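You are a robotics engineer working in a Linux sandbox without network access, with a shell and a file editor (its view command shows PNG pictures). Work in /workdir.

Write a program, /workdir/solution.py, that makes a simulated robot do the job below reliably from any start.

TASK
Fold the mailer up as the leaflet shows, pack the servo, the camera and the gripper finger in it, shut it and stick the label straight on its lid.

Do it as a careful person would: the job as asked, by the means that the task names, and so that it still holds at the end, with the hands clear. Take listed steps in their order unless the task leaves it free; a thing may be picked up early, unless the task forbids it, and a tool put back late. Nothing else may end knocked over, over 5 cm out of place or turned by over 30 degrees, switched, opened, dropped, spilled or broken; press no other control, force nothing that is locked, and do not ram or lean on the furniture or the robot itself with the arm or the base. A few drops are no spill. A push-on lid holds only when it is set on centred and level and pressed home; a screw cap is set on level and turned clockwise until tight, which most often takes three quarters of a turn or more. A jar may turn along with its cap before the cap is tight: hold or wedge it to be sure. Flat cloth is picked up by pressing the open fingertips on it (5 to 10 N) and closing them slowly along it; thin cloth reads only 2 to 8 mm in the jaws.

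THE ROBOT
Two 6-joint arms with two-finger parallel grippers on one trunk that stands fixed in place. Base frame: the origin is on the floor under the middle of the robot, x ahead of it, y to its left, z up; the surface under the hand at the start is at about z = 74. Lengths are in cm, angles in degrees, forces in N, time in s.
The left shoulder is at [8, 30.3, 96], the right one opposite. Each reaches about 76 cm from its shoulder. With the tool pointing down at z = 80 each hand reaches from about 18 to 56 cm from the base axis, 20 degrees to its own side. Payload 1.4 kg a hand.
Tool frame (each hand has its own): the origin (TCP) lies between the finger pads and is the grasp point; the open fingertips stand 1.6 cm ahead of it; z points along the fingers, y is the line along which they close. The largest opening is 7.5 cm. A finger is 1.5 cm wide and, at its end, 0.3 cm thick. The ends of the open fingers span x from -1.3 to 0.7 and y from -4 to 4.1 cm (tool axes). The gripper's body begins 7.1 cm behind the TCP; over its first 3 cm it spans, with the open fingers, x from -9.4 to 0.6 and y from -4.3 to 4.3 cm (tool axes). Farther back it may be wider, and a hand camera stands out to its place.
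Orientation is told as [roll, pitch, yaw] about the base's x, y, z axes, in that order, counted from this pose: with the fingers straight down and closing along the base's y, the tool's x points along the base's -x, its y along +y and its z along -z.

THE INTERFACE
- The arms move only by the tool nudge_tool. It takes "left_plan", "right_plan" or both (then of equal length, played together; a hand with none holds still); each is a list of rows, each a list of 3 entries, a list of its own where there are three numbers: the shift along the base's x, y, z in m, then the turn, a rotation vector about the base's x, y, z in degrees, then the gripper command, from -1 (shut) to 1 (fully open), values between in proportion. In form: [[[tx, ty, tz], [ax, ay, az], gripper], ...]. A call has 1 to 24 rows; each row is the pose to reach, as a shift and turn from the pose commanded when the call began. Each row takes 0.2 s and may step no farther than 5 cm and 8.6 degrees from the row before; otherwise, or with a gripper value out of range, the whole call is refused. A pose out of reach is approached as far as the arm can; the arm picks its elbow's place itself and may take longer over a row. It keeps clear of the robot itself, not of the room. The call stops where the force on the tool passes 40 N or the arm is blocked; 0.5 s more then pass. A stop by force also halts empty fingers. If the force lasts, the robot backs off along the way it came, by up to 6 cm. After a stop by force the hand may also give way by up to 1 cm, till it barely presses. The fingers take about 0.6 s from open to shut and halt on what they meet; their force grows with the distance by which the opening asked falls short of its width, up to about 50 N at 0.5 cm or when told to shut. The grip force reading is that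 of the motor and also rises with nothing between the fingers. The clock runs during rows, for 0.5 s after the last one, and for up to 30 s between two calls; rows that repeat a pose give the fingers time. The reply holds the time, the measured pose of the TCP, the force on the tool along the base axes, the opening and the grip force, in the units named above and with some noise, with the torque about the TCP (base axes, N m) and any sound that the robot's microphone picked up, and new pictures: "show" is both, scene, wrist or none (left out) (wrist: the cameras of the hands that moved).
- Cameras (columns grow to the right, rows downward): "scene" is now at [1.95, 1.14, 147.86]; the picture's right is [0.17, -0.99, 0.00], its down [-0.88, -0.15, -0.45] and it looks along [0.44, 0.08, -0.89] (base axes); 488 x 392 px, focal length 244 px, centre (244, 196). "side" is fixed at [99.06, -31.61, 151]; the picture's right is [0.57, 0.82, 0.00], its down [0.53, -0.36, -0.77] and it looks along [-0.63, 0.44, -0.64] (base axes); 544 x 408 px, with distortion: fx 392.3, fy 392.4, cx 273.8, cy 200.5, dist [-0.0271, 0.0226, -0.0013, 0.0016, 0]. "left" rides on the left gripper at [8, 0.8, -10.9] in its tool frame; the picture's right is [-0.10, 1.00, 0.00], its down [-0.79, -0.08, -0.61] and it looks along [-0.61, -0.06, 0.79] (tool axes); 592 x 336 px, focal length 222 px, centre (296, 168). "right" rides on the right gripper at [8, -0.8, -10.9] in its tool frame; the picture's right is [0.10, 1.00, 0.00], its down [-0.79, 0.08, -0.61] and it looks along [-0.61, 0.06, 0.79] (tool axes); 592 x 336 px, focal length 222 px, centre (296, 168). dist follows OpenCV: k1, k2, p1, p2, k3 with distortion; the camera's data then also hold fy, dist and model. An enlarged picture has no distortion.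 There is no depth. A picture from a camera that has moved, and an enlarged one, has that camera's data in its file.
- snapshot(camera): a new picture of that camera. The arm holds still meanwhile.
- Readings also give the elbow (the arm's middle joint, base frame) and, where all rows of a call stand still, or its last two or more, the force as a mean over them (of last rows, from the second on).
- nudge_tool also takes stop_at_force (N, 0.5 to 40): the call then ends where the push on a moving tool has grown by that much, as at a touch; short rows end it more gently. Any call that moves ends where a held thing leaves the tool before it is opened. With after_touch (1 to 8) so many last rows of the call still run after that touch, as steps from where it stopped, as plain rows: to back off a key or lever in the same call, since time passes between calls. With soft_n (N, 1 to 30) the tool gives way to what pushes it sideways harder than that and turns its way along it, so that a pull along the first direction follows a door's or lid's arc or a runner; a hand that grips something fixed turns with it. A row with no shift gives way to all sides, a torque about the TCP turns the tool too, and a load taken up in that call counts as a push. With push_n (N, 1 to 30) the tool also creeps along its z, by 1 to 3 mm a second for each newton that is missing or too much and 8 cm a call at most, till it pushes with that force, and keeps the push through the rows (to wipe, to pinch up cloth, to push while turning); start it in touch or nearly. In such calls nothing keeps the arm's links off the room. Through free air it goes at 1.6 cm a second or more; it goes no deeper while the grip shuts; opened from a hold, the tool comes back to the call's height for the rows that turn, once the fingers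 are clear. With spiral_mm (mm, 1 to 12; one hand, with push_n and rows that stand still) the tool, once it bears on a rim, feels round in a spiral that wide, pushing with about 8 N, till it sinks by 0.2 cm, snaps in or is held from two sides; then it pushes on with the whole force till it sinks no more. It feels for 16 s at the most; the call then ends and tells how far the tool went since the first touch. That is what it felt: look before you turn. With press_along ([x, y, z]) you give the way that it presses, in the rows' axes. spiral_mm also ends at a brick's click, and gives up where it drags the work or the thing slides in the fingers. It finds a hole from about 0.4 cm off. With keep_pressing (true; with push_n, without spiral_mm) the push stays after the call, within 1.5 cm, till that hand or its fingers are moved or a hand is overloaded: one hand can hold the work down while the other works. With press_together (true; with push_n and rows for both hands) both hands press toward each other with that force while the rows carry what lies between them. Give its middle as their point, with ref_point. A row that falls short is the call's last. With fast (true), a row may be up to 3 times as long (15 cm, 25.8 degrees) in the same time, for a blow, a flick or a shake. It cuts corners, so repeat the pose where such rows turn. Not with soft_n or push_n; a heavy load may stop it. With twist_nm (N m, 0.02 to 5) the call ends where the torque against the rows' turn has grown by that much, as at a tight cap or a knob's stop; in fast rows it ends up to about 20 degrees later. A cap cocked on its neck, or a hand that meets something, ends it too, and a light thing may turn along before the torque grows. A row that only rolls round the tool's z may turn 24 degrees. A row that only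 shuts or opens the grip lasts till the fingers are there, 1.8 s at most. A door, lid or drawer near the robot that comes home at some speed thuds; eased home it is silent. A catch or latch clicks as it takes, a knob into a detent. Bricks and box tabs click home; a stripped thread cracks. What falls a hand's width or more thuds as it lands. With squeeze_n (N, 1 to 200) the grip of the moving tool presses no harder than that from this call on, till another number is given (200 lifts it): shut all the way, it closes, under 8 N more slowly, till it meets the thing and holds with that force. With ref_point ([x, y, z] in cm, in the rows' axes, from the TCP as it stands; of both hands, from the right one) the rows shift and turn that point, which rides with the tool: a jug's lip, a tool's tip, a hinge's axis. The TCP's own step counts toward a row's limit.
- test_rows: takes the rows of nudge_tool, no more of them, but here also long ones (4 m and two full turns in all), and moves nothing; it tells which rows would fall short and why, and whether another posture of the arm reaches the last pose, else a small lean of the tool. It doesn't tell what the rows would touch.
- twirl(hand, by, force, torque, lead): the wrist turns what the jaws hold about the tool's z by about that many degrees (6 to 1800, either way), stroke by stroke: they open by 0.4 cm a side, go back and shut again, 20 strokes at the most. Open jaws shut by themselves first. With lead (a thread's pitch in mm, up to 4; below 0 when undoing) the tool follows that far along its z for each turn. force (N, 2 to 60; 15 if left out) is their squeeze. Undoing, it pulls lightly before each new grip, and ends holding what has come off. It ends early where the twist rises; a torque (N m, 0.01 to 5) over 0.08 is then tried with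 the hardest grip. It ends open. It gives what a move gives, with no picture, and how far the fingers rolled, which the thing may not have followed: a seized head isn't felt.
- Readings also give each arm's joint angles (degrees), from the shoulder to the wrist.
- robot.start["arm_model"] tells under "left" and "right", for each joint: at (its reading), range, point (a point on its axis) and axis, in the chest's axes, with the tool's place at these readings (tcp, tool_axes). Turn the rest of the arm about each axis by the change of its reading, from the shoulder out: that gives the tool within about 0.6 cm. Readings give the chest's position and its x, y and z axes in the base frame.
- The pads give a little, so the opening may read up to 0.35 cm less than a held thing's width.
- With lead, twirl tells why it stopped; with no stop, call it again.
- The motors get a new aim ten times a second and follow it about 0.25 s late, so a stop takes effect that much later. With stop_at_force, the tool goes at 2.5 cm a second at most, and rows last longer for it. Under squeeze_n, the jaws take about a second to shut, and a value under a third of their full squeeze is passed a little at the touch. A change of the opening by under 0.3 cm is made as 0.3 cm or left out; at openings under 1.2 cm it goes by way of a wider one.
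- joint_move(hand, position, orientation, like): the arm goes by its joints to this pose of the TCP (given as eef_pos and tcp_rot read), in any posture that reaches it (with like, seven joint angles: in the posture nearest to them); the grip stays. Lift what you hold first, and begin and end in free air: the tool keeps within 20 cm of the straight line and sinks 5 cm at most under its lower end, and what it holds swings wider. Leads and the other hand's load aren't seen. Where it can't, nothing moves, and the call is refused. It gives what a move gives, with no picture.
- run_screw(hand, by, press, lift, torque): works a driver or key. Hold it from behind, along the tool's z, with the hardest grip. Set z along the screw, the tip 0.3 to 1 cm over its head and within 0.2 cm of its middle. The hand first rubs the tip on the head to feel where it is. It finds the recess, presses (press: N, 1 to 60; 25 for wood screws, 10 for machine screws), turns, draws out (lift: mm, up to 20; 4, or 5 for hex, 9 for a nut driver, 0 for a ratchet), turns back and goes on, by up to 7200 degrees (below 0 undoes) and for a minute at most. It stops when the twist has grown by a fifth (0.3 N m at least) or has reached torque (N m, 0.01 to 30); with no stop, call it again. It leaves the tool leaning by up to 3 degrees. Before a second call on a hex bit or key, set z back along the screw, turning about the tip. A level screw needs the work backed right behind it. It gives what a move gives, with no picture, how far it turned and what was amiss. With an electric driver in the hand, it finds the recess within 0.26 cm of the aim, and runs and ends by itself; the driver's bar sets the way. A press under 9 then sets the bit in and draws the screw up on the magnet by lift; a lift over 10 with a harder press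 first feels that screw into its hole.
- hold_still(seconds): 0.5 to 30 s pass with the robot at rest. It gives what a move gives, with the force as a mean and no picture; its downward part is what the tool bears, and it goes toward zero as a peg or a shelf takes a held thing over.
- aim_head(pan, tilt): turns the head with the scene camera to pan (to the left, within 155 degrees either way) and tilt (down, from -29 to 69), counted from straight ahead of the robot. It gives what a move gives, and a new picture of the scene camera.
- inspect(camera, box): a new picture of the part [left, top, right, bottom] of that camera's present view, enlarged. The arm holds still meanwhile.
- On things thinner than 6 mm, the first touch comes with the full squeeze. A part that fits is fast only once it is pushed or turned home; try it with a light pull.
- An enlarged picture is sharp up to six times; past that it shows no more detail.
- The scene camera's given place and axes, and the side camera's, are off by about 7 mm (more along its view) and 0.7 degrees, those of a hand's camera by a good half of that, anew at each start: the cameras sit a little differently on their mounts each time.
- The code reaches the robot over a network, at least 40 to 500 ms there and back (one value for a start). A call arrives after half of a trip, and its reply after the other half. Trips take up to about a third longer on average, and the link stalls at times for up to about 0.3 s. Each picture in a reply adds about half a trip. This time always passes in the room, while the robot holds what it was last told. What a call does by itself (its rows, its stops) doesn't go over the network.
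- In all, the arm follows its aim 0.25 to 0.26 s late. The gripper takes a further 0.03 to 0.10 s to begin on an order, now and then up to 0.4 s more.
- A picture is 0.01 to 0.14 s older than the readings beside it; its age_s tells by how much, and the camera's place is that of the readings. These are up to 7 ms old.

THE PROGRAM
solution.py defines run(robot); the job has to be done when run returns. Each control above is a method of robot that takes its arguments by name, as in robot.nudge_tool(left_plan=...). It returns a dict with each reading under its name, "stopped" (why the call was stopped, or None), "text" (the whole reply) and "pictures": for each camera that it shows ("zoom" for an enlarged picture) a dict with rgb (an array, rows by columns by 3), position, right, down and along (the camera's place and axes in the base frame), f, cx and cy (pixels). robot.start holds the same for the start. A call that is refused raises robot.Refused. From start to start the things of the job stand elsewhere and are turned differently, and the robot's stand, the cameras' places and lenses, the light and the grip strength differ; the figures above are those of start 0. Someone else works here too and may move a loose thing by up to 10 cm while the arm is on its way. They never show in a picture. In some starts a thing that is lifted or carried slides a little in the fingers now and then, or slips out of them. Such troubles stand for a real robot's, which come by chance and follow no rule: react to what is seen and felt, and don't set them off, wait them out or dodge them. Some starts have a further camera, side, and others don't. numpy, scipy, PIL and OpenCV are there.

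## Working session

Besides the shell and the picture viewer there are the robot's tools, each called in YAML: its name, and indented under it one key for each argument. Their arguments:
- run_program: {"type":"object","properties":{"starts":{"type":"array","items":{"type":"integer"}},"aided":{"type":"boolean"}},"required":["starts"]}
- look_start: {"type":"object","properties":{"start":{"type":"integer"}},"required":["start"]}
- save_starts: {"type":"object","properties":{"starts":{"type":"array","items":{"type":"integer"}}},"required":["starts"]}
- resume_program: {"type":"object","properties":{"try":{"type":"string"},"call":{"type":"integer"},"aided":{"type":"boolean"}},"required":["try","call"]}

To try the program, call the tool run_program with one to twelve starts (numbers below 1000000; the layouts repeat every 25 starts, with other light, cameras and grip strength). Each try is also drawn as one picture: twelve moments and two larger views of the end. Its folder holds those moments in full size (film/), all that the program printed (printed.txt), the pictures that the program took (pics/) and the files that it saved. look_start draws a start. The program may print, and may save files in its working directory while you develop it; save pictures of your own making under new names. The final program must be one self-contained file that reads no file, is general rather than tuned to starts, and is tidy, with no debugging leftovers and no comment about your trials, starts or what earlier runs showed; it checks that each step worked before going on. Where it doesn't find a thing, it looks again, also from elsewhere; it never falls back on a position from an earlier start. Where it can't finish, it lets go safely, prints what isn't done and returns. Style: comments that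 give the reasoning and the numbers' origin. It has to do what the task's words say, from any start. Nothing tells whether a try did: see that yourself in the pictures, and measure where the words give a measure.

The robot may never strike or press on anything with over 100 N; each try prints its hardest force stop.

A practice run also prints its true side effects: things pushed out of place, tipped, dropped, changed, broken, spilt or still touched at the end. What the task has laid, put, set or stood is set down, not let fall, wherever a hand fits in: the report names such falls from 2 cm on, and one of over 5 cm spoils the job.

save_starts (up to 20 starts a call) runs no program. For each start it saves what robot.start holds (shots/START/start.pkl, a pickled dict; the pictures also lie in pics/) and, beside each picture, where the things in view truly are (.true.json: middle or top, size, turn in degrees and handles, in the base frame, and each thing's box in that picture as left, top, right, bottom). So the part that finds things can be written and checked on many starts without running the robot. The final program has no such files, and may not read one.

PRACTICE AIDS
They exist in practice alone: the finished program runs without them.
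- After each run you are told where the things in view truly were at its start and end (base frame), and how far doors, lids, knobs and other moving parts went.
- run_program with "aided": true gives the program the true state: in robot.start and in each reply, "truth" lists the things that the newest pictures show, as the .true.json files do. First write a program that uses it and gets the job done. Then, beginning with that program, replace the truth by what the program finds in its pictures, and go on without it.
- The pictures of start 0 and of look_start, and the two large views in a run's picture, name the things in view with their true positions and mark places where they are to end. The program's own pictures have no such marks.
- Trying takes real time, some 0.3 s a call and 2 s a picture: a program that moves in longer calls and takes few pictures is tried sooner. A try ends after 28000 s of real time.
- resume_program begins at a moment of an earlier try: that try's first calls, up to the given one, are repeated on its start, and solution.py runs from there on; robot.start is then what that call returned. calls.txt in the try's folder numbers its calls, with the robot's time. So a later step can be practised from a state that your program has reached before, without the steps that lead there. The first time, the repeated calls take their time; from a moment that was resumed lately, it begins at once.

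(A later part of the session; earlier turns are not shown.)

```bash
cd /workdir/src; cat p3.py p4.py
```

```text
# ---------------------------------------------------------------- looking and keeping clear

ROOM = Chart((0, -80), (100, 80), 0.5)
AHEAD = flat(39, 0, -90)     # the mailer's frame when it lies straight before the robot
PLATE = 15.5                 # the robot's own base plate reaches this far ahead, and this high


def hand_points(gap):
    """Points on a hand's fingers, body, camera and wrist, in the tool's frame."""
    points = [(x, s * (gap / 2 + np.interp(z, [-7.1, 1.6], [1.8, 0.3])), z)
              for s in (-1, 1) for z in np.arange(1.6, -7.1, -1)
              for x in np.linspace(np.interp(z, [-4.5, -3.4, 1.6], [-9.4, -5, -0.6]), 0.65, 5)]
    points += itertools.product(np.linspace(-9.4, 0.6, 5), (-4.3, 0, 4.3), (-7.1, -10.1))
    points += itertools.product((6.3, 10.3), (-2.9, 2.9), (-10.5, -14.5))
    points += itertools.product((-7.9, -0.9), (-3.5, 3.5), (-15, -20))
    return np.array(points)


def footprint(frame, outlines, margin=0):
    """The cells of ROOM under outlines that are given in `frame`."""
    image = np.zeros(ROOM.shape, np.uint8)
    for outline in outlines:
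        paint(image, ROOM.pixel(apply(frame, raised(outline, 0))))
    return grown(image, round(margin / ROOM.cell)) > 0


class Bench:
    """The robot at its table: where things are, and where a hand may go."""

    def __init__(self, robot):
        self.arms = Arms(robot)
        self.mount = {camera: np.eye(4) for camera in HANDS + ('scene',)}
        self.overview = None             # the scene camera's last whole picture
        self.M, self.folds = None, {}    # the mailer's frame and how far its creases are bent
        self.spares = {}                 # the frames of the spares
        self.label = None                # the label's frame on its feeder
        self.edge = None                 # x of the table's front edge
        self.fixtures = np.zeros(ROOM.shape)

    def at(self, *arguments, **more):
        return aim(self.M, *arguments, **more)

    def go(self, **paths):
        return self.arms.go(**paths)

    def both(self, make, waypoints, **how):
        waypoints = list(waypoints)
        return self.go(**{h: [make(h, *w) for w in waypoints] for h in HANDS}, **how)

    def park(self, *hands, gap=0):
        """Out of the scene camera's sight of the table."""
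        self.go(**{h: aim(AHEAD, [SIDE[h] * 38, -14, 26], lean(h, 0, 8, 10), gap) for h in hands or HANDS},
                step=4.5, swing=8)

    def view(self, camera, picture):
        view = View(picture)
        view.T = view.given @ self.mount[camera]
        if camera in HANDS:
            view.T = self.arms.correction(camera) @ view.T
        return view

    def snap(self, camera):
        return self.view(camera, self.arms.call('snapshot', camera=camera)['pictures'][camera])

    def turn_head(self, pan, tilt):
        self.overview = self.view('scene', self.arms.call('aim_head', pan=pan, tilt=tilt)['pictures']['scene'])

    def zoom(self, points, margin):
        """An enlarged picture of the scene camera with `margin` cm around these points."""
        view, points = self.overview, np.atleast_2d(points)
        pixels = view.project(points, view.given @ self.mount['scene'])
        size = np.array(view.red.shape[::-1])
        spare = margin * view.f / norm(points.mean(0) - view.T[:3, 3])
        low, high = pixels.min(0) - spare, pixels.max(0) + spare
        span = size * np.clip(((high - low) / size).max(), 1 / 6, 1)
        corner = np.clip((low + high - span) / 2, 0, size - span)
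        box_in_view = np.r_[corner, corner + span].astype(int).tolist()
        return self.view('scene', self.arms.call('inspect', camera='scene', box=box_in_view)['pictures']['zoom'])

    def mailer_view(self):
        return self.zoom(carried(folded(self.M, self.folds), EDGE_PANEL, EDGE_POINT), 7)

    def look(self, loose=None):
        """Measures the mailer's place and the creases in `loose` (name: lowest, highest angle).

        Tells whether the mailer lies elsewhere than was thought.
        """
        loose = loose or {}
        view = self.mailer_view()
        seeds = [self.M]
        for reach in (13, 30):
            score, rough = spot_mailer(view, self.M, self.folds, range(-32, 33, 4), reach)
            if score > 0.5 and max(np.divide(apart(rough, self.M), (1.2, 5))) > 1:
                seeds.append(rough)
            fits = [fit_mailer(view, M, likeliest_folds(view, M, self.folds, loose), loose) for M in seeds]
            M, folds, count = max(fits, key=lambda fit: fit[2])
            if count >= 30:
                moved = max(np.divide(apart(M, self.M), (0.7, 3))) > 1
                self.M, self.folds = M, folds
                return moved
            view = self.snap('scene')
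        raise Failed('the mailer is not where it was')

    def approach(self, make, loose=None, **how):
        """Goes to the hovering aims that `make` gives, and follows if the mailer was moved meanwhile."""
        for _ in range(3):
            self.go(**make(), **how)
            if not self.look(loose):
                return

    def find_blank(self):
        """Looks for the flat blank, turning the head if it is not in plain sight."""
        for pan, tilt in ((0, 62), (-20, 58), (20, 58)):
            self.turn_head(pan, tilt)
            score, self.M = spot_mailer(self.overview, flat(45, 0, 0), {}, range(0, 360, 4), 35)
            if score > 1:
                view = self.mailer_view()
                self.M, _, count = fit_mailer(view, self.M, {}, reaches=(16, 8, 4, 2.5))
                if count >= 40:
                    return view
        raise Failed('the mailer is not to be seen')

    def calibrate(self, station=None, touches=()):
        """Learns where hands and cameras truly are from pictures of the flat blank, taken around `station`."""
        # Five poses near those of the work that differ in every joint: u, v, z, out, near, roll.
        poses = ((20, -6, 16, 0, 0, 25), (18, 0, 13, 14, 0, 90), (23, 6, 19, -8, 15, 105),
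                 (15, -3, 14, 25, 28, 35), (23, 0, 20, -8, 0, 60))
        self.park(gap=7.5)
        self.find_blank()
        if station is None:
            # The hands keep to the blank's side of the table, but clear of the leaflet and the feeder.
            station = flat(39, np.clip(self.M[1, 3], -4, 4), -90)
        shots = []
        for u, v, z, *attitude in poses:
            reply = self.go(**{h: aim(station, [SIDE[h] * u, v, z], lean(h, *attitude), 7.5) for h in HANDS},
                            step=4.5, swing=8, hold=1, options=dict(show='wrist'))
            shots += [(h, self.arms.angles(h), self.arms.read(h), self.arms.gap(h), View(reply['pictures'][h]))
                      for h in HANDS]
        before = self.M
        self.park()
        scene = self.find_blank()
        if max(np.divide(apart(before, self.M), (0.4, 1.5))) > 1:
            raise Failed('the mailer was moved while the cameras measured it')
        chains, mount, M, counts = fit_robot(self.arms.model, scene, shots, touches, self.M)
        if min(sum(counts[1::2]), sum(counts[2::2])) < 150:
            raise Failed('the hands\' cameras do not agree on the mailer\'s outline')
        self.arms.chain, self.mount, self.M = chains, mount, flat(*place(M))
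        self.overview.T = self.overview.given @ mount['scene']
        for h in HANDS:
            self.arms.aim[h] = Aim(self.arms.true(h), 0)

    def find_spare(self, name, around=None):
        """Looks for a spare with the scene camera, then with the left hand's from several places."""
        areas = [(around - 14, around + 14)] if around is not None else []
        areas += [(vec(16, y - 32), vec(68, y + 32)) for y in (31, -10)]
        found = []
        for low, high in areas:
            found.append(spot_spare(self.zoom(raised([low, high], TABLE), 0), name, low, high))
            if found[-1][0] > SURE:
                break
        guess = place(max(found, key=lambda f: f[0])[1])
        for x, y in ((max(guess[0] + 3, 25), guess[1]), (42, 40), (40, 15), (30, -5)):
            above = aim(flat(x, y, -90), [0, 0, 25], lean('left', 0, -8), 0)
            if max(score for score, _ in found) <= SURE and self.reaches('left', above):
                self.go(left=above, step=4.5, swing=8)
                found.append(spot_spare(self.snap('left'), name, (16, y - 25), (68, y + 25)))
        score, frame = max(found, key=lambda f: f[0])
        if score < LIKELY:
            raise Failed(f'the {name} is not to be seen')
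        self.spares[name] = frame

    def find_label(self):
        for attempt in range(3):
            score, frame = spot_label(self.snap('scene'), (15, -70), (80, 20))
            if score > 1.3:
                self.label, share = fit_label(self.zoom(frame[:3, 3], 10), frame, 0.003)
                if share > 0.5:
                    return
            self.park('right')
            self.turn_head(-12 * (attempt + 1), 62)
        raise Failed('the label is not to be seen')

    def survey(self):
        """Finds the spares, the label, the table's front edge and all that stands fixed on it."""
        view = self.overview
        colour = view.from_above(ROOM)
        table = cv2.morphologyEx(colour['table'].astype(np.uint8), cv2.MORPH_OPEN, np.ones((5, 5)))
        self.edge = np.percentile([row.argmax() for row in table if row.any()], 30) * ROOM.cell
        other = ~colour['table'] & ~footprint(self.M, OUTLINES, 1.5)
        for name in SPARES:
            self.find_spare(name)
            other &= ~footprint(self.spares[name], [disc(0, 0, 6.5)])
        self.find_label()
        feeder = np.vstack([apply(self.label, raised(FEEDER, z)) for z in (0, TABLE - LABEL_LEVEL)])
        hidden = view.on_level(view.project(feeder), TABLE)[:, :2].astype(np.float32)
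        other &= ~footprint(np.eye(4), [cv2.convexHull(hidden)[:, 0]], 2.5)
        self.raise_fixtures(cv2.morphologyEx(other.astype(np.uint8), cv2.MORPH_OPEN, np.ones((7, 7))))

    def raise_fixtures(self, solid):
        """Takes all that is not table to rise from its near edge as the leaflet does, by 1.35 in 1."""
        for i in range(1, ROOM.shape[1]):
            self.fixtures[:, i] = solid[:, i] * (self.fixtures[:, i - 1] + 1.35 * ROOM.cell)
        self.fixtures[:, :int((self.edge + 2) / ROOM.cell)] = 0
        self.fixtures[:, :int(PLATE / ROOM.cell)] = PLATE

    def heights(self, margin, spares=SPARES, mailer=True, slack=0):
        """How high things stand over each cell of ROOM: each widened by `margin`, the fixtures lowered by `slack`."""
        heights = np.maximum(self.fixtures - slack, (LABEL_LEVEL - TABLE) * footprint(self.label, [FEEDER, LABEL]))
        for name in spares:
            heights = np.maximum(heights, SPARE_HEIGHT * footprint(self.spares[name], SPARES[name]['outline']))
        for T, outline in zip(folded(self.M, self.folds), OUTLINES) if mailer else ():
            top = apply(T, raised(outline, 0))[:, 2].max() - TABLE
            if top > 1:
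                heights = np.maximum(heights, top * footprint(T, [outline]))
        return grown(heights, round(margin / ROOM.cell))

    def from_shoulder(self, hand, point):
        return point[:2] - self.arms.chain[hand].point[0, :2]

    def reaches(self, hand, goal):
        """Whether the arm gets there from its usual posture with 6 degrees left in each joint."""
        chain = self.arms.chain[hand]
        start = aim(AHEAD, [SIDE[hand] * 22, 0, 10], lean(hand, 0, 10), 0).T
        q = chain.at
        for share in (0, 0.35, 0.7, 1):
            q, reached = chain.solve(between(start, goal.T, share), q, 25 if share == 1 else 5)
        return reached and np.abs(q[:, None] - chain.range).min() > 6

    def fits(self, hand, goals, heights):
        """Whether the hand is clear of all things at these aims, and reaches them."""
        for goal in goals:
            points = apply(goal.T, hand_points(goal.gap))
            under = ROOM.at(heights, points)
            if (points[:, 2] - TABLE < np.where(under > 0, under + 0.3, -0.3)).any():
                return False
        return all(self.reaches(hand, goal) for goal in goals)


# ---------------------------------------------------------------- handling the spares

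# Where each spare is packed: its u, and the ways to hold it as (turned about, lean, v of the
# fingertips). With these leans the wide side of the fingers just passes the back wall and
# their straight side the front wall, and each spare stays 2 cm clear of the tuck flap's way.
BERTHS = {'servo': (-4.8, [(0, 22, -1.2), (180, 29, -0.1), (0, 29, -0.2), (0, 16, -2), (180, 36, 1.4)]),
          'camera': (0.6, [(about_face, n, v) for n, v in ((22, -1.2), (29, -0.2), (16, -2)) for about_face in (0, 180)]),
          'gripper finger': (5.2, [(0, 20, -1.6), (0, 15, -2), (180, 39, 2.2)])}
OVER_WALL = 11       # the walls are 7.1 high, and a spare that tips in the fingers hangs 3.5 lower
GRIP_LEVEL = 0.45    # of the fingertips over what the spare lies on


def grip_frame(name, frame, about_face):
    """A frame at the place to grip a spare, with v along its length."""
    return frame @ flat(*SPARES[name]['grips'][about_face // 180], about_face - 90, 0)


def over(frame, near, gap, z=0, v=0, push=0):
    """The left hand z above the grip at `frame`."""
    return aim(frame, [0, v, GRIP_LEVEL + z], lean('left', 0, near), gap, [0, 0, -push])


class Carrier(Bench):
    """Takes up spares with the left hand and sets them down."""

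    held = None    # the spare in the left hand: its name, where it was gripped and the hand's lean

    def grips(self, name, frame, ways, slack=0):
        """Those of the ways (turned about, lean, ...) in which the hand gets at a spare at `frame`."""
        heights = self.heights(0.5, set(self.spares) - {name}, slack=slack)
        gap = SPARES[name]['width'] + 3.2
        for way in ways:
            G = grip_frame(name, frame, way[0])
            if self.fits('left', [over(G, way[1], gap), over(G, way[1], gap, 7)], heights):
                yield way

    def packing_grip(self, name, frame):
        return next(self.grips(name, frame, BERTHS[name][1]), None)

    def take(self, name, way, wary=True):
        """Grips a spare and lifts it 3.5 cm; False if it lies elsewhere than was thought."""
        about_face, near = way[:2]
        width = SPARES[name]['width']

        def hover(z, gap=width + 3.2):
            return over(grip_frame(name, self.spares[name], about_face), near, gap, z)

        def still_there():
            was = self.spares[name]
            score, seen = spot_spare(self.snap('left'), name, was[:2, 3] - 9, was[:2, 3] + 9)
            if score > SURE and apart(seen, was)[0] < 2:
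                # The hand's own camera tells the place better, the scene camera the direction.
                self.spares[name] = flat(*place(seen)[:2], place(was)[2])
            return not wary or score > 1.5 and apart(seen, was)[0] < 2

        self.go(left=[hover(13), hover(7)], step=4.5, swing=8, hold=1)
        if still_there():
            self.go(left=hover(2.8), hold=1)
            if still_there():
                self.go(left=hover(0), step=1, trim=0.8)
                self.go(left=hover(0, 0), hold=5, trim=0.3, options=dict(squeeze_n=30))
                if 1.2 < self.arms.gap('left') < width + 1:
                    self.held = name, grip_frame(name, self.spares[name], about_face), near
                    self.carry(hover(3.5, 0), step=1.5)
                    return True
                self.go(left=hover(0), hold=2, options=dict(squeeze_n=200))
        self.go(left=hover(13))
        self.park('left')
        before = self.spares[name]
        self.find_spare(name, before[:2, 3])
        return wary and apart(before, self.spares[name])[0] < 1 and self.take(name, way, wary=False)

    def carry(self, path, **how):
        self.go(left=path, carrying=True, **how)
        if self.arms.gap('left') < 1.2:
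            raise Dropped(f'the {self.held[0]} slipped out')

    def set_down(self, G, near):
        """Lowers what is held till it bears on the ground, lets go and rises."""
        self.carry(over(G, near, 0, 1.5), step=2)
        self.carry(over(G, near, 0, 0, push=3), step=0.5, trim=0.8, hold=1)
        gap = self.arms.gap('left') + 1.1
        self.go(left=over(G, near, gap), hold=2, trim=0.01, options=dict(squeeze_n=200))
        self.held = None
        self.go(left=over(G, near, gap, 3), step=1.5)
        return gap

    def put_back(self):
        """Returns a spare that is still in the hand to where it was taken."""
        if self.held and self.arms.gap('left') > 1.2:
            _, G, near = self.held
            now = self.arms.aim['left']
            level = max(3.5, OVER_WALL * (norm(now.T[:2, 3] - self.M[:2, 3]) < 15))
            self.carry([now.but(max(0, TABLE + 2 + level - now.T[2, 3]) * Z), over(G, near, 0, level)])
            self.set_down(G, near)
        self.held = None

    def set_aside(self, name, keep_out):
        """Moves a spare to the nearest free place outside `keep_out` where it can be taken for packing."""
        taken = (self.heights(1.5, set(self.spares) - {name}) > 0) | keep_out | footprint(self.M, OUTLINES, 2)
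        others = [frame[:3, 3] for other, frame in self.spares.items() if other != name]
        # Beyond y = 22 the hand stays clear of the wings of the upright lid.
        spots = [flat(x, y, yaw) for x in np.arange(max(self.edge + 6, 29), 60, 2) for y in range(22, 62, 2)
                 for yaw in (0, 30, -30) if min(norm(vec(x, y, TABLE) - p) for p in others) > 8]
        spots = [F for F in spots if not (taken & footprint(F, SPARES[name]['outline'], 0.5)).any()]
        spots.sort(key=lambda F: apart(F, self.spares[name])[0] + 0.2 * abs(place(F)[2]) + 0.5 * abs(F[0, 3] - 42))
        ways = [(about_face, near) for near in (20, 8, -5, 33, -17, -27, 41) for about_face in (0, 180)]
        # Where a spare lies hard by the leaflet, the fingers may brush that.
        for way in itertools.chain(*(self.grips(name, self.spares[name], ways, slack) for slack in (0, 2, 4))):
            for spot in spots[:60]:
                spot = spot @ flat(0, 0, way[0], 0)
                if any(self.grips(name, spot, [way])) and self.packing_grip(name, spot):
                    if self.take(name, way):
                        G = grip_frame(name, spot, way[0])
                        self.carry(over(G, way[1], 0, 3.5), swing=8)
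                        gap = self.set_down(G, way[1])
                        self.spares[name] = spot
                        self.go(left=over(G, way[1], gap, 12), step=4.5)
                    return
        raise Failed(f'there is no way to move the {name} aside')


# ---------------------------------------------------------------- laying the blank straight

HUB = vec(0, 4.5, 0)    # the blank needs the least room when it turns about this point


class Dragger(Carrier):
    """Slides the flat blank under two pressing fingertips to where both hands can fold it."""

    work = fold_place = None

    def choose_work_place(self):
        """Straight before the robot, as far aside as the feeder and the leaflet demand.

        The finger that lifts the front wall needs 16 cm of table before the floor's middle;
        once that wall is up, 9.2 cm do. The hands reach 31 cm to each side.
        """
        blocked = self.heights(0.5, (), mailer=False) > 0

        def best(x):
            # The farther away the blank lies, the more the left hand, which holds it, needs it on its side.
            liked = np.clip(self.M[1, 3], -2 + 0.8 * max(0, x - 40), 2 + 0.4 * max(0, x - 40))

            def cost(W):
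                room = footprint(W, OUTLINES + [box(-31, 31, -2, 10), box(-27.5, 27.5, -14, 10)])
                return (room & blocked)[:, int(self.edge / ROOM.cell):].sum() + abs(W[1, 3] - liked)

            return min((flat(x, y, -90) for y in range(-4, 12)), key=cost)

        self.work, self.fold_place = best(max(40, self.edge + 16)), best(max(38.5, self.edge + 9.2))

    def route(self):
        """Frames from the blank to the work place, by the detour that passes things best."""
        blocked = self.heights(1.5, (), mailer=False) > 0
        spares = [footprint(frame, SPARES[name]['outline'], 1.5) for name, frame in self.spares.items()]
        start, end = apply(self.M, HUB), apply(self.work, HUB)
        twist = wrap(place(self.work)[2] - place(self.M)[2])
        routes = []
        for angle in (twist, twist - 360 * np.sign(twist)) if abs(twist) > 110 else (twist,):
            for detour in itertools.product(range(-9, 10, 3), range(-15, 16, 3), [0]):
                count = int(max(abs(angle) / 5, (norm(end - start) + 2 * norm(detour)) / 2, 2))
                frames = []
                for share in np.linspace(0, 1, count + 1):
                    hub = start + share * (end - start) + np.array(detour) * min(1, 4 * share, 4 - 4 * share)
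                    frames.append(flat(*hub[:2], place(self.M)[2] + share * angle) @ pose(-HUB))
                points = np.vstack([apply(F, EDGE_POINT[::2]) for F in frames[1:]])
                hubs = np.array([apply(F, HUB)[0] for F in frames])
                # The hub must stay well on the table and within the hands' reach.
                stray = np.clip(self.edge + 12 - hubs, 0, None).max() + np.clip(hubs - 54, 0, None).max()
                cost = (3 * ROOM.at(blocked, points).sum() + 12 * sum(ROOM.at(s, points).any() for s in spares)
                        + 20 * stray + 1.5 * norm(detour) + abs(angle) / 6)
                routes.append((cost, frames))
        return min(routes, key=lambda route: route[0])[1]

    def pressing(self, hand, frame, point, z=0, push=(0, 0, 0)):
        """Shut fingertips on a point of the blank, leaning toward the shoulder as the distance asks."""
        spot = apply(frame, point)
        away = self.from_shoulder(hand, spot)
        radial = flat(*spot[:2], heading(away) - 90)
        tilt = np.clip(12 + 2.4 * (norm(away) - 46), 12, 39)
        return aim(radial, [0, 0, CARD + z], lean(hand, 0, tilt), 0, radial[:3, :3].T @ push)

    def holds(self, frames, heights):
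        """Two points on the card, far apart, that the hands can follow through these frames."""
        middle = frames[len(frames) // 2]
        card = grown((~footprint(middle, OUTLINES, 0.5)).astype(np.uint8), 4) == 0
        hub = apply(middle, HUB)
        options = itertools.product((0, 4, 8), (13, 11, 9.5), (0, 20, -20, 40, -40))
        for pull, half, slant in sorted(options, key=lambda o: o[0] - 2 * o[1] + abs(o[2]) / 8):
            centre = hub + pull * unit(vec(36, 0, TABLE) - hub + 1e-3 * U)
            spots = {h: centre + SIDE[h] * half * vec(sin(slant), -cos(slant), 0) for h in HANDS}
            points = {h: apply(inv(middle), spot) for h, spot in spots.items()}
            goals = {h: [self.pressing(h, F, points[h]) for F in (frames[0], middle, frames[-1])] for h in HANDS}
            gaps = [cdist(apply(a.T, hand_points(0)), apply(b.T, hand_points(0))).min() for a, b in zip(*goals.values())]
            if (all(ROOM.at(card, spot) for spot in spots.values()) and min(gaps) > 4
                    and all(goal.T[0, 3] > self.edge + 2 for h in HANDS for goal in goals[h])
                    and all(self.fits(h, goals[h], heights) for h in HANDS)):
                return points
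        return None

    def stroke(self, route):
        """Drags the blank along the route, by up to 70 degrees."""
        heights = self.heights(1, mailer=False)
        count = max(i for i in range(len(route)) if abs(wrap(place(route[1])[2] - place(route[0])[2])) * i <= 70)
        while (points := self.holds(route[:count + 1], heights)) is None:
            count = int(count * 0.7)
            if not count:
                raise Failed('the hands find no hold on the blank')
        self.go(**{h: [self.pressing(h, self.M, points[h], z) for z in (13, 3)] for h in HANDS}, step=4.5, swing=8)
        before = self.M
        if not (self.look() and apart(before, self.M)[0] > 2):
            # 4 N on each finger grip the card; its drag on the table is about 0.6 of that.
            self.go(**{h: self.pressing(h, route[0], points[h], 0, -4 * Z) for h in HANDS}, step=0.8)
            paths = {h: [self.pressing(h, F, p, 0, 2.4 * unit(apply(F, p) - apply(last, p) + 1e-6) - 4 * Z)
                         for last, F in zip(route, route[1:count + 1])] for h, p in points.items()}
            self.go(**paths, step=2.4, ramp=5, hold=1)
            self.M = route[count]
        self.go(**{h: [self.pressing(h, self.M, points[h], z) for z in (0.3, 11)] for h in HANDS}, step=4, ramp=5)

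    def lay_straight(self):
        self.choose_work_place()
        zone = np.any([footprint(F, OUTLINES + [box(-29, 29, -2, 4)], 1.5) for F in (self.work, self.fold_place)], 0)
        for _ in range(14):
            # What is left then is made up when both hands hold the blank by its inner walls.
            there = max(np.divide(apart(self.M, self.work), (3, 8))) < 1
            route = [self.M] if there else self.route()
            swept = np.any([zone] + [footprint(F, OUTLINES, 1) for F in route], 0)
            in_way = [n for n, F in self.spares.items() if (footprint(F, SPARES[n]['outline']) & swept).any()]
            if in_way:
                self.set_aside(max(in_way, key=lambda n: self.spares[n][1, 3]), swept)
            elif there:
                return
            else:
                self.stroke(route)
                self.look()
        raise Failed('the blank does not come to the work place')

    def calibrate_in_place(self):
        """Measures anew where the work is done; touching the blank tells the hands' height best."""
        def finger(hand, u, v, z, push=0):
            return self.at([SIDE[hand] * u, v, CARD + z], lean(hand, 8), 0, [0, 0, -push])

        touches = []
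        self.approach(lambda: {h: finger(h, 21, 0, 12) for h in HANDS}, step=4.5, swing=8)
        for spot in ((21, 0), (12.5, 1), (12, -7.5)):
            self.both(finger, [(*spot, 3), (*spot, 1.3)], step=4)
            self.both(finger, [(*spot, 0), (*spot, 0, 5)], step=0.5, hold=1)
            touches += [(h, self.arms.angles(h), self.arms.read(h)) for h in HANDS]
            self.both(finger, [(*spot, 0.3), (*spot, 3)], ramp=5)
        self.both(finger, [(16, -6, 13)], step=4.5)
        self.calibrate(self.work, touches)
```

```bash
cd /workdir/src; cat p6.py harness.py
```

```text
# ---------------------------------------------------------------- packing, shutting, labelling

TRIES = 3           # for each step
LID_TOP = 6.9       # of the shut lid
# The right arm's postures, as joint angles, with its fingers level and with them pointing down.
WRIST_LEVEL, WRIST_DOWN = (10, 10, 140, -50, 12, 105), (20, 27, 99, 30, 70, -61)
LABEL_U = 2.5       # where the leaflet shows the label on the lid, its long side from front to back


def on_lid(lid, back=0, lift=0):
    """A point `back` from the lid's front crease and `lift` over it, with the lid that far down from upright."""
    return vec(0, 6.15, 6.95) + (11.94 - back) * vec(0, -sin(lid), cos(lid)) + lift * vec(0, cos(lid), sin(lid))


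def on_flap(lid, bend, radius):
    return on_lid(lid) + radius * vec(0, -sin(lid + bend), cos(lid + bend))


class Job(Folder):
    """Packs the box, shuts it and labels it."""

    label_in_hand = False

    def in_box(self, frame):
        return np.all(np.abs(apply(inv(self.M), frame[:3, 3])[:2]) < (9, 6))

    def pack(self, name):
        u = BERTHS[name][0]
        for _ in range(5):
            self.centre_box()
            self.find_spare(name, self.spares[name][:2, 3])
            if self.in_box(self.spares[name]):
                return
            way = self.packing_grip(name, self.spares[name])
            if way is None:
                self.set_aside(name, footprint(self.M, [box(-20, 20, -14, 14)]))
            elif self.take(name, way):
                break
        else:
            raise Failed(f'the {name} could not be taken')
        _, near, v = way

        def berth(side=u):
            return self.M @ flat(side, v, 0, CARD)

        # High up, the hand keeps away from the lid as far as the spare's front end allows.
        held = inv(grip_frame(name, np.eye(4), way[0]))
        front_end = v + min(apply(held, raised(outline, 0))[:, 1].min() for outline in SPARES[name]['outline'])
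        offset = max(-2.5, -5 - front_end)
        # Low over the table for as long as can be; then over the side wall and in.
        # The way there leads round the lid's wing, from which even the hand's camera is clear at u = -31.
        now = self.arms.aim['left']
        side, back, _ = apply(inv(self.M), now.T[:3, 3])
        around = [now.but(min(0, -31 - side) * self.M[:3, 0])] if back > -4 else []
        self.carry(around + [over(berth(u), near, 0, 3.5, -2) for u in (-26, -17)], swing=8)
        self.look()
        self.carry([over(berth(-16), near, 0, OVER_WALL, -2.5), over(berth(0.8 * u), near, 0, OVER_WALL, offset)])
        if self.look():
            self.carry(over(berth(0.8 * u), near, 0, OVER_WALL, offset))
        self.carry(over(berth(), near, 0, 3, 0.25 * offset), step=2.5)
        self.check_follows('left', most=1.2)
        gap = self.set_down(berth(), near)
        self.spares[name] = berth() @ held
        self.go(left=[over(berth(0.8 * u), near, gap, 9, -2.5), over(berth(-15), near, gap, 12, -4)])

    def check_packed(self):
        """All three must lie inside; one that is seen elsewhere on the table is packed again."""
        self.centre_box()
        view = self.zoom(self.M[:3, 3] + 2 * Z, 15)
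        for name in SPARES:
            score, frame = spot_spare(view, name, self.M[:2, 3] - 11, self.M[:2, 3] + 11)
            if score < LIKELY or not self.in_box(frame):
                self.pack(name)

    def wing(self, hand, bend, gap, back=0, push=0, lid=0, out=42):
        s = SIDE[hand]
        frame = self.M @ about(vec(0, 6.15, 6.95), U, lid)
        point = s * (8.72 + 4.4 * cos(bend)), 6.15 - 4.4 * sin(bend), 15.1
        return aim(frame, point, turn(Z, -s * bend) @ lean(hand, out, 0, 90), gap, tip=TCP).but(back=back, push=-push * Z)

    def bend_wings(self):
        """Both hands turn the wings in, and by them lower the lid till they enter the box."""
        self.go(**{h: self.at([SIDE[h] * 21, 2, 22], lean(h, 35, 0, 70), 3.5) for h in HANDS}, step=4.5, swing=8)
        self.approach(lambda: {h: self.wing(h, 0, 3.5, 7) for h in HANDS})
        self.both(self.wing, [(0, 3.5)])
        self.both(self.wing, [(0, 0)], hold=2)
        for hand in HANDS:
            self.check_grip(hand)
        self.both(self.wing, [(bend, 0, 0, 1) for bend in (20, 35, 55, 70, 82, 94)], step=1.5)
        self.folds.update(each('wing', 90))
        self.both(self.wing, [(94, 0, 0, 2.5, lid) for lid in (5, 10, 15, 20, 25, 30, 34, 38)], step=1.5)
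        self.folds['lid'] = 38
        self.check_follows(*HANDS)

    def backstop(self, push=0, off=0, z=4.8, u=1):
        """The left hand behind the back wall, which keeps the box from sliding away."""
        return self.at([u, 6.75 + off, z], lean('left', 54, -14, 90), 0, [0, -push, 0])

    def get_behind(self):
        if apart(self.arms.aim['left'].T, self.backstop().T)[0] > 2:
            self.go(left=[self.at([-16, 8, 12], lean('left', 38, -3, 80), 0), self.backstop(0, 2.2, 8, -3), self.backstop(0, 1.5)])
        self.go(left=self.backstop(0, 0.1), step=1)

    def bend_flap(self):
        """The right hand takes the tuck flap from the side and bends it down; the left lets go of its wing."""
        def flap(lid, bend, gap, back=0, push=(0, 0)):
            along = vec(0, -sin(lid + bend), cos(lid + bend))
            dip = np.interp(lid + bend, [38, 65, 100], [4.5, 3, 1.5])
            R = turn(Z, -1.5 * back) @ tool(vec(-cos(dip), 0, -sin(dip)), along)
            return self.at(on_flap(lid, bend, 3.6) + (8.3 + back) * U, R, gap, [0, push[0], -push[1]], TCP)

        def let_go(hand):
            self.go(**{hand: self.wing(hand, 90, 1.5, lid=38)}, hold=1)
            self.go(**{hand: self.wing(hand, 90, 1.5, 3.3, lid=38, out=34)})

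        self.go(right=self.wing('right', 91, 0, lid=38), left=self.wing('left', 93, 0, push=5, lid=38))
        let_go('right')
        self.go(right=self.at([16, -7, 15], lean('right', 25, 50, 20), 3))
        self.go(right=self.arms.by_joints('right', flap(38, 0, 3, 6), WRIST_LEVEL))
        self.go(right=flap(38, 0, 3))
        self.pinch('right', flap(38, 0, 0))
        self.go(right=flap(38, 0, 0, push=(0, 1)), left=self.wing('left', 91, 0, lid=38))
        let_go('left')
        self.go(left=self.at([-16, -7, 14], lean('left', 25, 45, 25), 3))
        self.get_behind()
        for lid, bend, push in ((40, 22, 2), (42, 50, 2), (42, 75, 2), (42, 104, 2), (40, 75, 1), (38, 52, 0)):
            self.go(right=flap(lid, bend, 0, push=(push, push / 2)), left=self.backstop(0.8 * push),
                    step=1.5, hold=1, trim=0.6)
        self.check_grip('right')
        self.go(right=flap(37, 49, 2.5), left=self.backstop(0, 0.3), hold=2)
        self.go(right=flap(37, 49, 2.5, 8))
        self.folds.update(lid=35, flap=46)

    def look_at_lid(self):
        """The lid stands edge on to the scene camera, so the right hand looks from the side.

        Tells whether the flap's tip is behind the front wall.
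        """
        self.go(right=self.arms.by_joints('right', self.at([21, -4, 19], lean('right', 14, 12, 90), 7.5), WRIST_DOWN))
        self.look()
        self.folds = likeliest_folds(self.snap('right'), self.M, self.folds, {'lid': (24, 90), 'flap': (12, 126)})
        tip = on_flap(self.folds['lid'], self.folds['flap'], 6.16)
        return tip[1] > -7 and tip[2] < 8

    def tuck_flap(self):
        """One finger on the flap and one on the lid steer the flap behind the front wall."""
        def astride(lid, bend, radius=4.3, lift=0, push=(0, 0), more=0):
            lower = on_flap(lid, bend, radius) + (0.14 + more) * vec(0, cos(lid + bend), sin(lid + bend))
            span = on_lid(lid, 2.6, 0.14 + lift + more) - lower
            gap, near = min(7.5, norm(span)), max(12, heading(span[1:]))
            return self.at(lower + vec(1, gap / 2 * cos(near), gap / 2 * sin(near)), lean('right', 12, near, 90),
                           gap, [0, push[0], -push[1]])

        for _ in range(3):
            if self.look_at_lid():
                return
            lid, bend = self.folds['lid'], self.folds['flap']
            if lid > 58:
                raise Failed('the flap lies outside the front wall')
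            self.get_behind()
            self.go(right=astride(lid, bend, lift=2).but(back=5))
            self.go(right=astride(lid, bend, lift=2).but(back=1), trim=0.6)
            for low, flap, *more in ((38, 50, 4.3, 2, (0, 0.5)), (41, 65, 4.3, 1.5, (0.5, 1.5)),
                                     (44, 80, 4.3, 0.8, (1.5, 2.5)), (46, 95, 4.3, 0.3, (2.5, 2.5)),
                                     (48, 108, 4.3, 0, (3, 2.5)), (51, 118, 4.3, 0, (2.5, 2.5)), (58, 118, 4.2, 0, (2, 3)),
                                     (64, 116, 3.9, 0, (2, 3)), (70, 112, 3.3, 0, (2, 3))):
                self.go(right=astride(max(low, lid), flap, *more), left=self.backstop(0.6 * more[2][0]),
                        step=0.7, hold=1, trim=0.6)
            self.go(right=astride(70, 112, 3.3, more=0.8), left=self.backstop(0, 0.5), hold=2)
            self.go(right=astride(70, 112, 3.3, more=1.5).but(back=5, shift=6 * Z))
            self.folds.update(lid=64, flap=108)
        raise Failed('the flap does not go behind the front wall')

    def press_lid(self):
        def finger(lid, push, lift=0):
            return self.at(on_lid(lid, 2, 0) + vec(1, 0, 0.2 + lift), lean('right', 20, 10, 90), 0, [0, 0, -push])

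        lid = self.folds['lid']
        self.get_behind()
        self.go(right=[finger(lid, 0, 6), finger(lid, 0, 1)], left=self.backstop(0, 0.5))
        self.go(right=[finger(max(lid, low), push) for low, push in ((72, 2), (80, 4), (88, 6), (90, 15))], step=0.7, hold=2)
        self.folds.update(lid=90, flap=90)
        shut = self.arms.miss('right')[2] < 0.4
        self.go(right=[finger(90, 0), finger(90, 0, 6)], left=[self.backstop(0, 1), self.backstop(0, 1.5, 10, -5)], ramp=5)
        self.go(left=self.at([-19, -4, 17], lean('left', 20, 20, 70), 2), step=4.5)
        if not (self.look_at_lid() and shut and self.folds['lid'] > 83):
            raise Failed('the lid is not shut')
        self.folds.update(lid=90, flap=90)

    def take_label(self):
        """The lower finger lifts the label's free end; then the fingers shut on it and peel it off."""
        def low(v, z, gap):
            return aim(self.label, vec(0, v, z) + gap / 2 * vec(0, cos(33), sin(33)), lean('right', 0, 33, 90), gap)

        if self.label_in_hand:
            return
        for _ in range(3):
            self.find_label()
            self.go(right=[low(-6, 11, 4), low(-6.5, 4, 4)], step=4.5, swing=8, hold=1)
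            # The hand's own camera tells where the label lies to the fingers, also in height.
            seen, share = fit_label(self.snap('right'), self.label, 0.03)
            if share > 0.4:
                break
            self.go(right=low(-6, 11, 4))
            self.park('right')
        else:
            raise Failed('the hand\'s camera does not see the label')
        self.label = seen
        self.go(right=low(-5.4, -1.2, 4))
        self.go(right=low(-5.2, -1.2, 4), trim=0.8)
        self.go(right=low(-3.6, -1.2, 4), step=0.5, trim=0.6)
        self.go(right=[low(-3.3, -0.5, 4), low(-2.85, 0, 4)], step=0.3, trim=0.6)
        self.go(right=[low(-2.8, -0.2, gap) for gap in (3.3, 2.6, 2, 1.4, 0.8, 0)], hold=2, trim=0.3)
        self.go(right=[low(v, z, 0) for v, z in ((-2.2, 1.5), (-1.3, 3), (-0.3, 4.5), (0.5, 6))], step=0.5)
        self.label_in_hand = True
        self.go(right=low(0.5, 10, 0), step=1.5)

    def stick_label(self):
        """Lays the label's far end on the lid, pins it there with the left hand, lets go and dabs it down."""
        def holding(v, z, gap=0):
            return aim(self.M @ pose([LABEL_U, 0, LID_TOP]) @ amend, vec(0, v, z) + gap / 2 * vec(0, cos(68), sin(68)),
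                       lean('right', 0, 68, 90), gap)

        def dab(v, z, push=0, u=LABEL_U):
            return self.at([u, v, LID_TOP + z], lean('left', 30, -5, 90), 0, [0, 0, -push])

        amend = np.eye(4)
        self.go(right=self.at([18, -3, 18], lean('right', 0, 45, 90), 0))
        self.look()
        self.approach(lambda: dict(right=holding(-1.8, 6), left=dab(5, 7, u=-11)))
        for _ in range(3):
            self.go(right=holding(-1.8, 4.6), trim=0.8, hold=1)
            # The label may lie askew in the fingers. It hangs by 29 degrees, its middle 2.4 from the fingertips.
            straight = self.M @ pose([LABEL_U, -1.8, LID_TOP + 4.6], turn(U, -29)) @ pose([0, 2.4, 0])
            seen, share = spot_held_label(self.zoom(straight[:3, 3], 10), straight)
            if share < 0.3:
                self.label_in_hand = False
                raise Failed('the label is not in the hand')
            u, _, yaw = place(inv(self.M) @ seen)
            if abs(u - LABEL_U) < 0.5 and abs(yaw) < 1.5:
                break
            amend = flat(0, 0, -yaw, 0) @ pose([LABEL_U - u, 0, 0]) @ amend
        for v, z in ((-1.75, 2.4), (-2.05, 1.3), (-2.15, 0.6)):
            self.go(right=holding(v, z), step=0.4, trim=0.6)
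        self.go(left=[dab(5, 7, u=-5), dab(3, 3), dab(3, 0.5)], step=2)
        self.go(left=dab(3, 0, 4), step=0.3, hold=1)
        self.label_in_hand = False
        self.go(right=holding(-2.15, 0.6, 1), hold=2)
        self.go(right=holding(-5.5, 0.9, 1), step=0.5)
        self.go(right=self.at([12, -7, 13], lean('right', 0, 50, 90), 1), step=2)
        # Wiping would drag the box along.
        last = 3
        for v in (0.5, -1.5, -3.2):
            self.go(left=[dab(last, 1), dab(v, 1), dab(v, 0, 6)], step=1, ramp=3, hold=1)
            last = v
        self.go(left=[dab(last, 0), dab(last, 5), dab(0, 9, u=-15)])
        self.park()
        frame, share = fit_label(self.zoom(apply(self.M, [0, 0, LID_TOP]), 13), self.M @ pose([LABEL_U, 0, LID_TOP]), 0.003)
        if share < 0.4:
            raise Failed('the label is not on the lid')

    def back_off(self):
        """Takes all force off, puts back a spare that is held, and draws both hands back along their fingers."""
        for hand in HANDS:
            self.arms.aim[hand] = Aim(self.arms.true(hand), self.arms.aim[hand].gap)
        with suppress(Failed):
            self.put_back()
        for hand in HANDS:
            now = self.arms.aim[hand]
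            gap = 0 if hand == 'right' and self.label_in_hand else min(7.5, self.arms.gap(hand) + 1.2)
            with suppress(Failed):
                self.go(**{hand: now.but(gap=gap)}, hold=2, options=dict(squeeze_n=200))
        for hand in HANDS:
            now = self.arms.aim[hand]
            for way in (now.but(back=5), now.but(back=5, shift=6 * Z)) if now.T[2, 3] < TABLE + 20 else ():
                with suppress(Failed):
                    self.go(**{hand: way})
        with suppress(Failed):
            self.park()

    def steps(self):
        """What is to be done, each with the moves that do it. A step that fails is begun anew."""
        return [('measuring the blank', [self.calibrate]), ('finding the things', [self.survey]),
                ('laying the blank straight', [self.lay_straight, self.calibrate_in_place, self.lay_straight]),
                ('bending the inner walls', [self.bend_inner_walls]),
                ('raising the front wall', [self.lift_front_wall, self.raise_front_wall]),
                *((f'folding the {h} front ear', [partial(self.fold_front_ear, h)]) for h in HANDS[::-1]),
                *((f'folding the {h} back ear', [partial(self.fold_back_ear, h)]) for h in HANDS),
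                ('folding the right side', [self.raise_back_wall, partial(self.fold_side, 'right'), self.change_holder]),
                ('folding the left side', [self.hold_right_wall, partial(self.fold_side, 'left'), self.slide_box]),
                *((f'packing the {name}', [partial(self.pack, name)]) for name in SPARES),
                ('checking what is packed', [self.check_packed]),
                ('bending the wings', [self.bend_wings]), ('bending the flap', [self.bend_flap]),
                ('shutting the lid', [self.tuck_flap, self.press_lid]), ('sticking the label on', [self.take_label, self.stick_label])]


def run(robot):
    job = Job(robot)
    steps = job.steps()
    for done, (what, moves) in enumerate(steps):
        for _ in range(TRIES):
            try:
                for move in moves:
                    move()
                break
            except (Failed, robot.Refused) as trouble:
                print(f'Trouble in {what}: {trouble}.')
                with suppress(robot.Refused):
                    job.back_off()
        else:
            print('Not done: ' + ', '.join(what for what, _ in steps[done:]) + '.')
            return
    print('The mailer is folded, packed, shut and labelled.')


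# ======== development harness
import pickle,glob,os,time,traceback,sys
np.set_printoptions(legacy='1.25',suppress=True,precision=1,linewidth=250)
LOG=open('log.txt','w',buffering=1)
def log(*a): LOG.write(' '.join(map(str,a))+'\n')
SHORT={'mailer front wall':'F','mailer back wall':'B','mailer lid':'lid','mailer tuck flap':'flap'}
MINE={'front':'F','back':'B','lid':'lid','flap':'flap'}
for sd in HANDS:
    for a,m,b_ in (('front ear','front ear','fe'),('back ear','back ear','be'),('outer wall','wall','o'),('wall top','rim','t'),('inner wall','inner','i'),('lid wing','wing','w')):
        SHORT[f'mailer {sd} {a}']=MINE[f'{sd} {m}']=sd[0].upper()+b_
class Proxy:
    def __init__(s,robot,n=0): s.robot=robot; s.start=robot.start; s.Refused=robot.Refused; s.n=n; s.truth={}; s.shown={}; s.t=0; s.pics=[]; s.text=''
    def __getattr__(s,name):
        def f(**k):
            r=getattr(s.robot,name)(**k); s.n+=1; s.t=r.get('t',s.t)
            for t in r.get('truth') or []: s.truth[t['name']]=t
            s.text=s.text*(name=='joint_move')+' '.join(l[:110] for l in r['text'].split('\n') if l and not l.startswith(('t:','left_','right_','chest','head','left joints allow','right joints allow','truth','taken','stops so')) and 'times; it has' not in l and 'Enlarged' not in l)
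            for c,p in (r.get('pictures') or {}).items(): s.pics.append((s.n,c,p))
            return r
        return f
    def news(s):
        o=''
        for k,t in s.truth.items():
            if k in SHORT:
                if abs(t['now']-s.shown.get(k,0))>2.5: s.shown[k]=t['now']; o+=f" {SHORT[k]}={t['now']:.0f}"
            elif k in ('mailer','label',*SPARES):
                v=vec(*t['centre'],t['yaw']/4,t['tilt']/4)
                if np.abs(v-s.shown.get(k,0)).max()>0.35: s.shown[k]=v; o+=f" {k[:3].upper()}({v[0]:.1f},{v[1]:.1f},{v[2]-74:.1f},{t['yaw']:.0f}"+(f",t{t['tilt']})" if t['tilt'] else ')')
        return o
def caller():
    return ''
    names=[f.name for f in traceback.extract_stack() if f.name not in ('go','both','against','<lambda>','caller','look','approach','pinch','carry','dev_run','run','<module>','attempt','take_','step')]
    return names[-1][:14] if names else ''
def _go(self,**k):
    P=self.arms.robot
    try: return Bench.go(self,**k)
    finally:
        o=''; F=self.M if self.M is not None else AHEAD
        for h in HANDS:
            if h in k:
                R=F[:3,:3].T; f=lambda v,p:','.join(f'{x:.{p}f}' for x in v)
                o+=f" {h[0]}[{f(apply(inv(F)@self.arms.true(h),self.arms.aim[h].tip),1)}] e[{f(R@self.arms.miss(h),1)}] F[{f(R@self.arms.force(h),0)}] g{self.arms.gap(h):.2f}"
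                a=R@rotvec(self.arms.true(h)[:3,:3]@self.arms.aim[h].T[:3,:3].T)
                if norm(a)>3 and norm(self.arms.aim[h].push)>4: o+=f" a[{f(a,0)}]"
        log(P.n,caller(),o.replace('-0.0','0').replace('0.0','0').replace('-0,','0,').replace('-0]','0]'),P.news(),P.text)
Job.go=_go
def _look(self,loose=None):
    P=self.arms.robot; moved=Bench.look(self,loose); t=P.truth.get('mailer')
    err=place(self.M)-[*t['centre'][:2],t['yaw']] if t else np.zeros(3); err[2]=wrap(err[2])
    log(P.n,'LOOK',place(self.M),'err',err,'n',self.dbg,'moved' if moved else '',{MINE[k]:round(self.folds.get(k,0)) for k in loose or ()} or '')
    return moved
_fit=fit_mailer
def fit_mailer(*a,**k):
    r=_fit(*a,**k); Job.dbg=r[2]; return r
Job.look=_look
def print(*a):
    log('PRINT',*a); sys.stdout.write(' '.join(map(str,a))+'\n')
for _n in ('roll_inner_wall','seat_inner_wall'):
    def _w(self,hand,_n=_n): log('---',_n,hand); return getattr(Folder,_n)(self,hand)
    setattr(Job,_n,_w)
_lal=Job.look_at_lid
def lal(self):
    r=_lal(self); log('   LID',self.folds['lid'],self.folds['flap'],r); return r
Job.look_at_lid=lal
_spot=spot_spare
def spot_spare(view,name,low,high):
    s,F=_spot(view,name,low,high); t=PROXY.truth.get(name)
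    err=place(F)-[*t['centre'][:2],t['yaw']] if t else np.zeros(3); err[2]=wrap(err[2])
    log(PROXY.n,'SPOT',name,f'{s:.2f}',place(F),'err',err); return s,F
_fl=fit_label
def fit_label(view,frame,rise):
    F,s=_fl(view,frame,rise); t=PROXY.truth.get('label')
    log(PROXY.n,'LABEL',f'{s:.2f}',place(F),f'{F[2,3]:.2f}',(t['centre'],t['yaw']) if t else ''); return F,s
_fr=fit_robot
def fit_robot(models,scene,shots,touches,M):
    r=_fr(models,scene,shots,touches,M); log('TOUCH',vec(*[(r[0][h].forward(q)@inv(models[h].forward(q))@T@pose(TIP))[2,3]-74.28 for h,q,T in touches])); t=PROXY.truth.get('mailer')
    log('CAL',place(r[2]),(t['centre'],t['yaw']) if t else '',r[3],{h:models[h].at-r[0][h].at for h in HANDS}); return r
def dev_run(robot,resume=None,until=None,tries=1,shots=()):
    """resume: (run folder, step number)"""
    global PROXY
    first=(0,0); states={}; key=lambda k:k if isinstance(k,tuple) else (k,0)
    if isinstance(resume,list):
        def off(c):
            st=pickle.load(open(f'/workdir/runs/{c[0]}/states.pkl','rb')); r=pickle.loads(st[key(c[1])][1])['arms']['reply']
            return sum(np.abs(np.subtract(r[k],robot.start[k])).sum() for k in ('left_joint angles','right_joint angles','t'))
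        resume=min(resume,key=off); log('RESUME',resume,off(resume))
        if len(resume)>3: until=resume[3]
    if resume:
        states=pickle.load(open(f'/workdir/runs/{resume[0]}/states.pkl','rb')); states={key(k):v for k,v in states.items()}; first=key(resume[1]); n,blob=states[first]; states={k:v for k,v in states.items() if k<=first}
        PROXY=Proxy(robot,n); job=Job.__new__(Job); d=pickle.loads(blob); arms=Arms.__new__(Arms); arms.__dict__=d.pop('arms'); job.__dict__=d; job.arms=arms; arms.robot=PROXY
        if 'left_eef_pos' in robot.start: arms.reply=robot.start
        def rebuild(cls,dd): o=cls.__new__(cls); o.__dict__=dd; return o
        arms.model={h:rebuild(Chain,c) for h,c in arms.model.items()}; arms.chain={h:rebuild(Chain,c) for h,c in arms.chain.items()}; arms.aim={h:rebuild(Aim,c) for h,c in arms.aim.items()}
        job.overview=job.overview and rebuild(View,job.overview)
    else: PROXY=Proxy(robot); job=Job(PROXY)
    job.dbg=0
    def keep(i):
        d=dict(job.__dict__); a=dict(job.arms.__dict__); a.pop('robot'); a['reply']={k:v for k,v in a['reply'].items() if k!='pictures'}
        for k in ('model','chain','aim'): a[k]={h:v.__dict__ for h,v in a[k].items()}
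        d['arms']=a; d['overview']=job.overview and job.overview.__dict__; d.pop('dbg',0)
        states[i]=(PROXY.n,pickle.dumps(d)); pickle.dump(states,open('states.pkl','wb'))
    del job.dbg
    if resume and len(resume)>2 and resume[2]:
        log('=== special',time.strftime('%H:%M:%S'))
        try: globals()[resume[2]](job)
        except Exception as e: log(traceback.format_exc()[-700:])
        log('=== end',time.strftime('%H:%M:%S')); return
    try:
        for i,(what,moves) in enumerate(job.steps()):
            if i<first[0]: continue
            if i==until: keep((i,0)); break
            for k in range(tries):
                try:
                    for j,move in enumerate(moves):
                        if k==0 and (i,j)<first: continue
                        if (i,j) not in states or k==0: keep((i,j))
                        log(f'=== {i},{j} {what} call {PROXY.n} t {PROXY.t:.0f}',time.strftime('%H:%M:%S'))
                        move()
                    break
                except (Failed,robot.Refused) as e:
                    log('FAILED',repr(e)); 
                    if k==tries-1: raise
                    job.back_off()
        log(f'=== end call {PROXY.n} t {PROXY.t:.0f}',time.strftime('%H:%M:%S'))
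    except Exception as e:
        log(traceback.format_exc()[-700:] if not isinstance(e,Failed) else ''); print('STOP',repr(e))
    log('STATE',' '.join(f"{SHORT[k]}={t['now']:.0f}" for k,t in PROXY.truth.items() if k in SHORT))
def shot(job,cam='side',margin=13,at=(0,0,4),name=''):
    P=job.arms.robot; pic=P.robot.snapshot(camera=cam)['pictures'][cam]; P.n+=1
    if cam in ('side','scene'):
        v=View(pic); c=v.project(apply(job.M,at)); h,w=pic['rgb'].shape[:2]; r=margin*v.f/norm(apply(job.M,at)-v.T[:3,3])
        b=[c[0]-r,c[1]-r*h/w,c[0]+r,c[1]+r*h/w]; pic=P.inspect(camera=cam,box=[int(max(x,0)) for x in b])['pictures']['zoom']
    cv2.imwrite(f'z{P.n:03d}_{cam}{name}.png',(255*(pic['rgb'][:,:,::-1]/255.)**0.65).astype(np.uint8))
```

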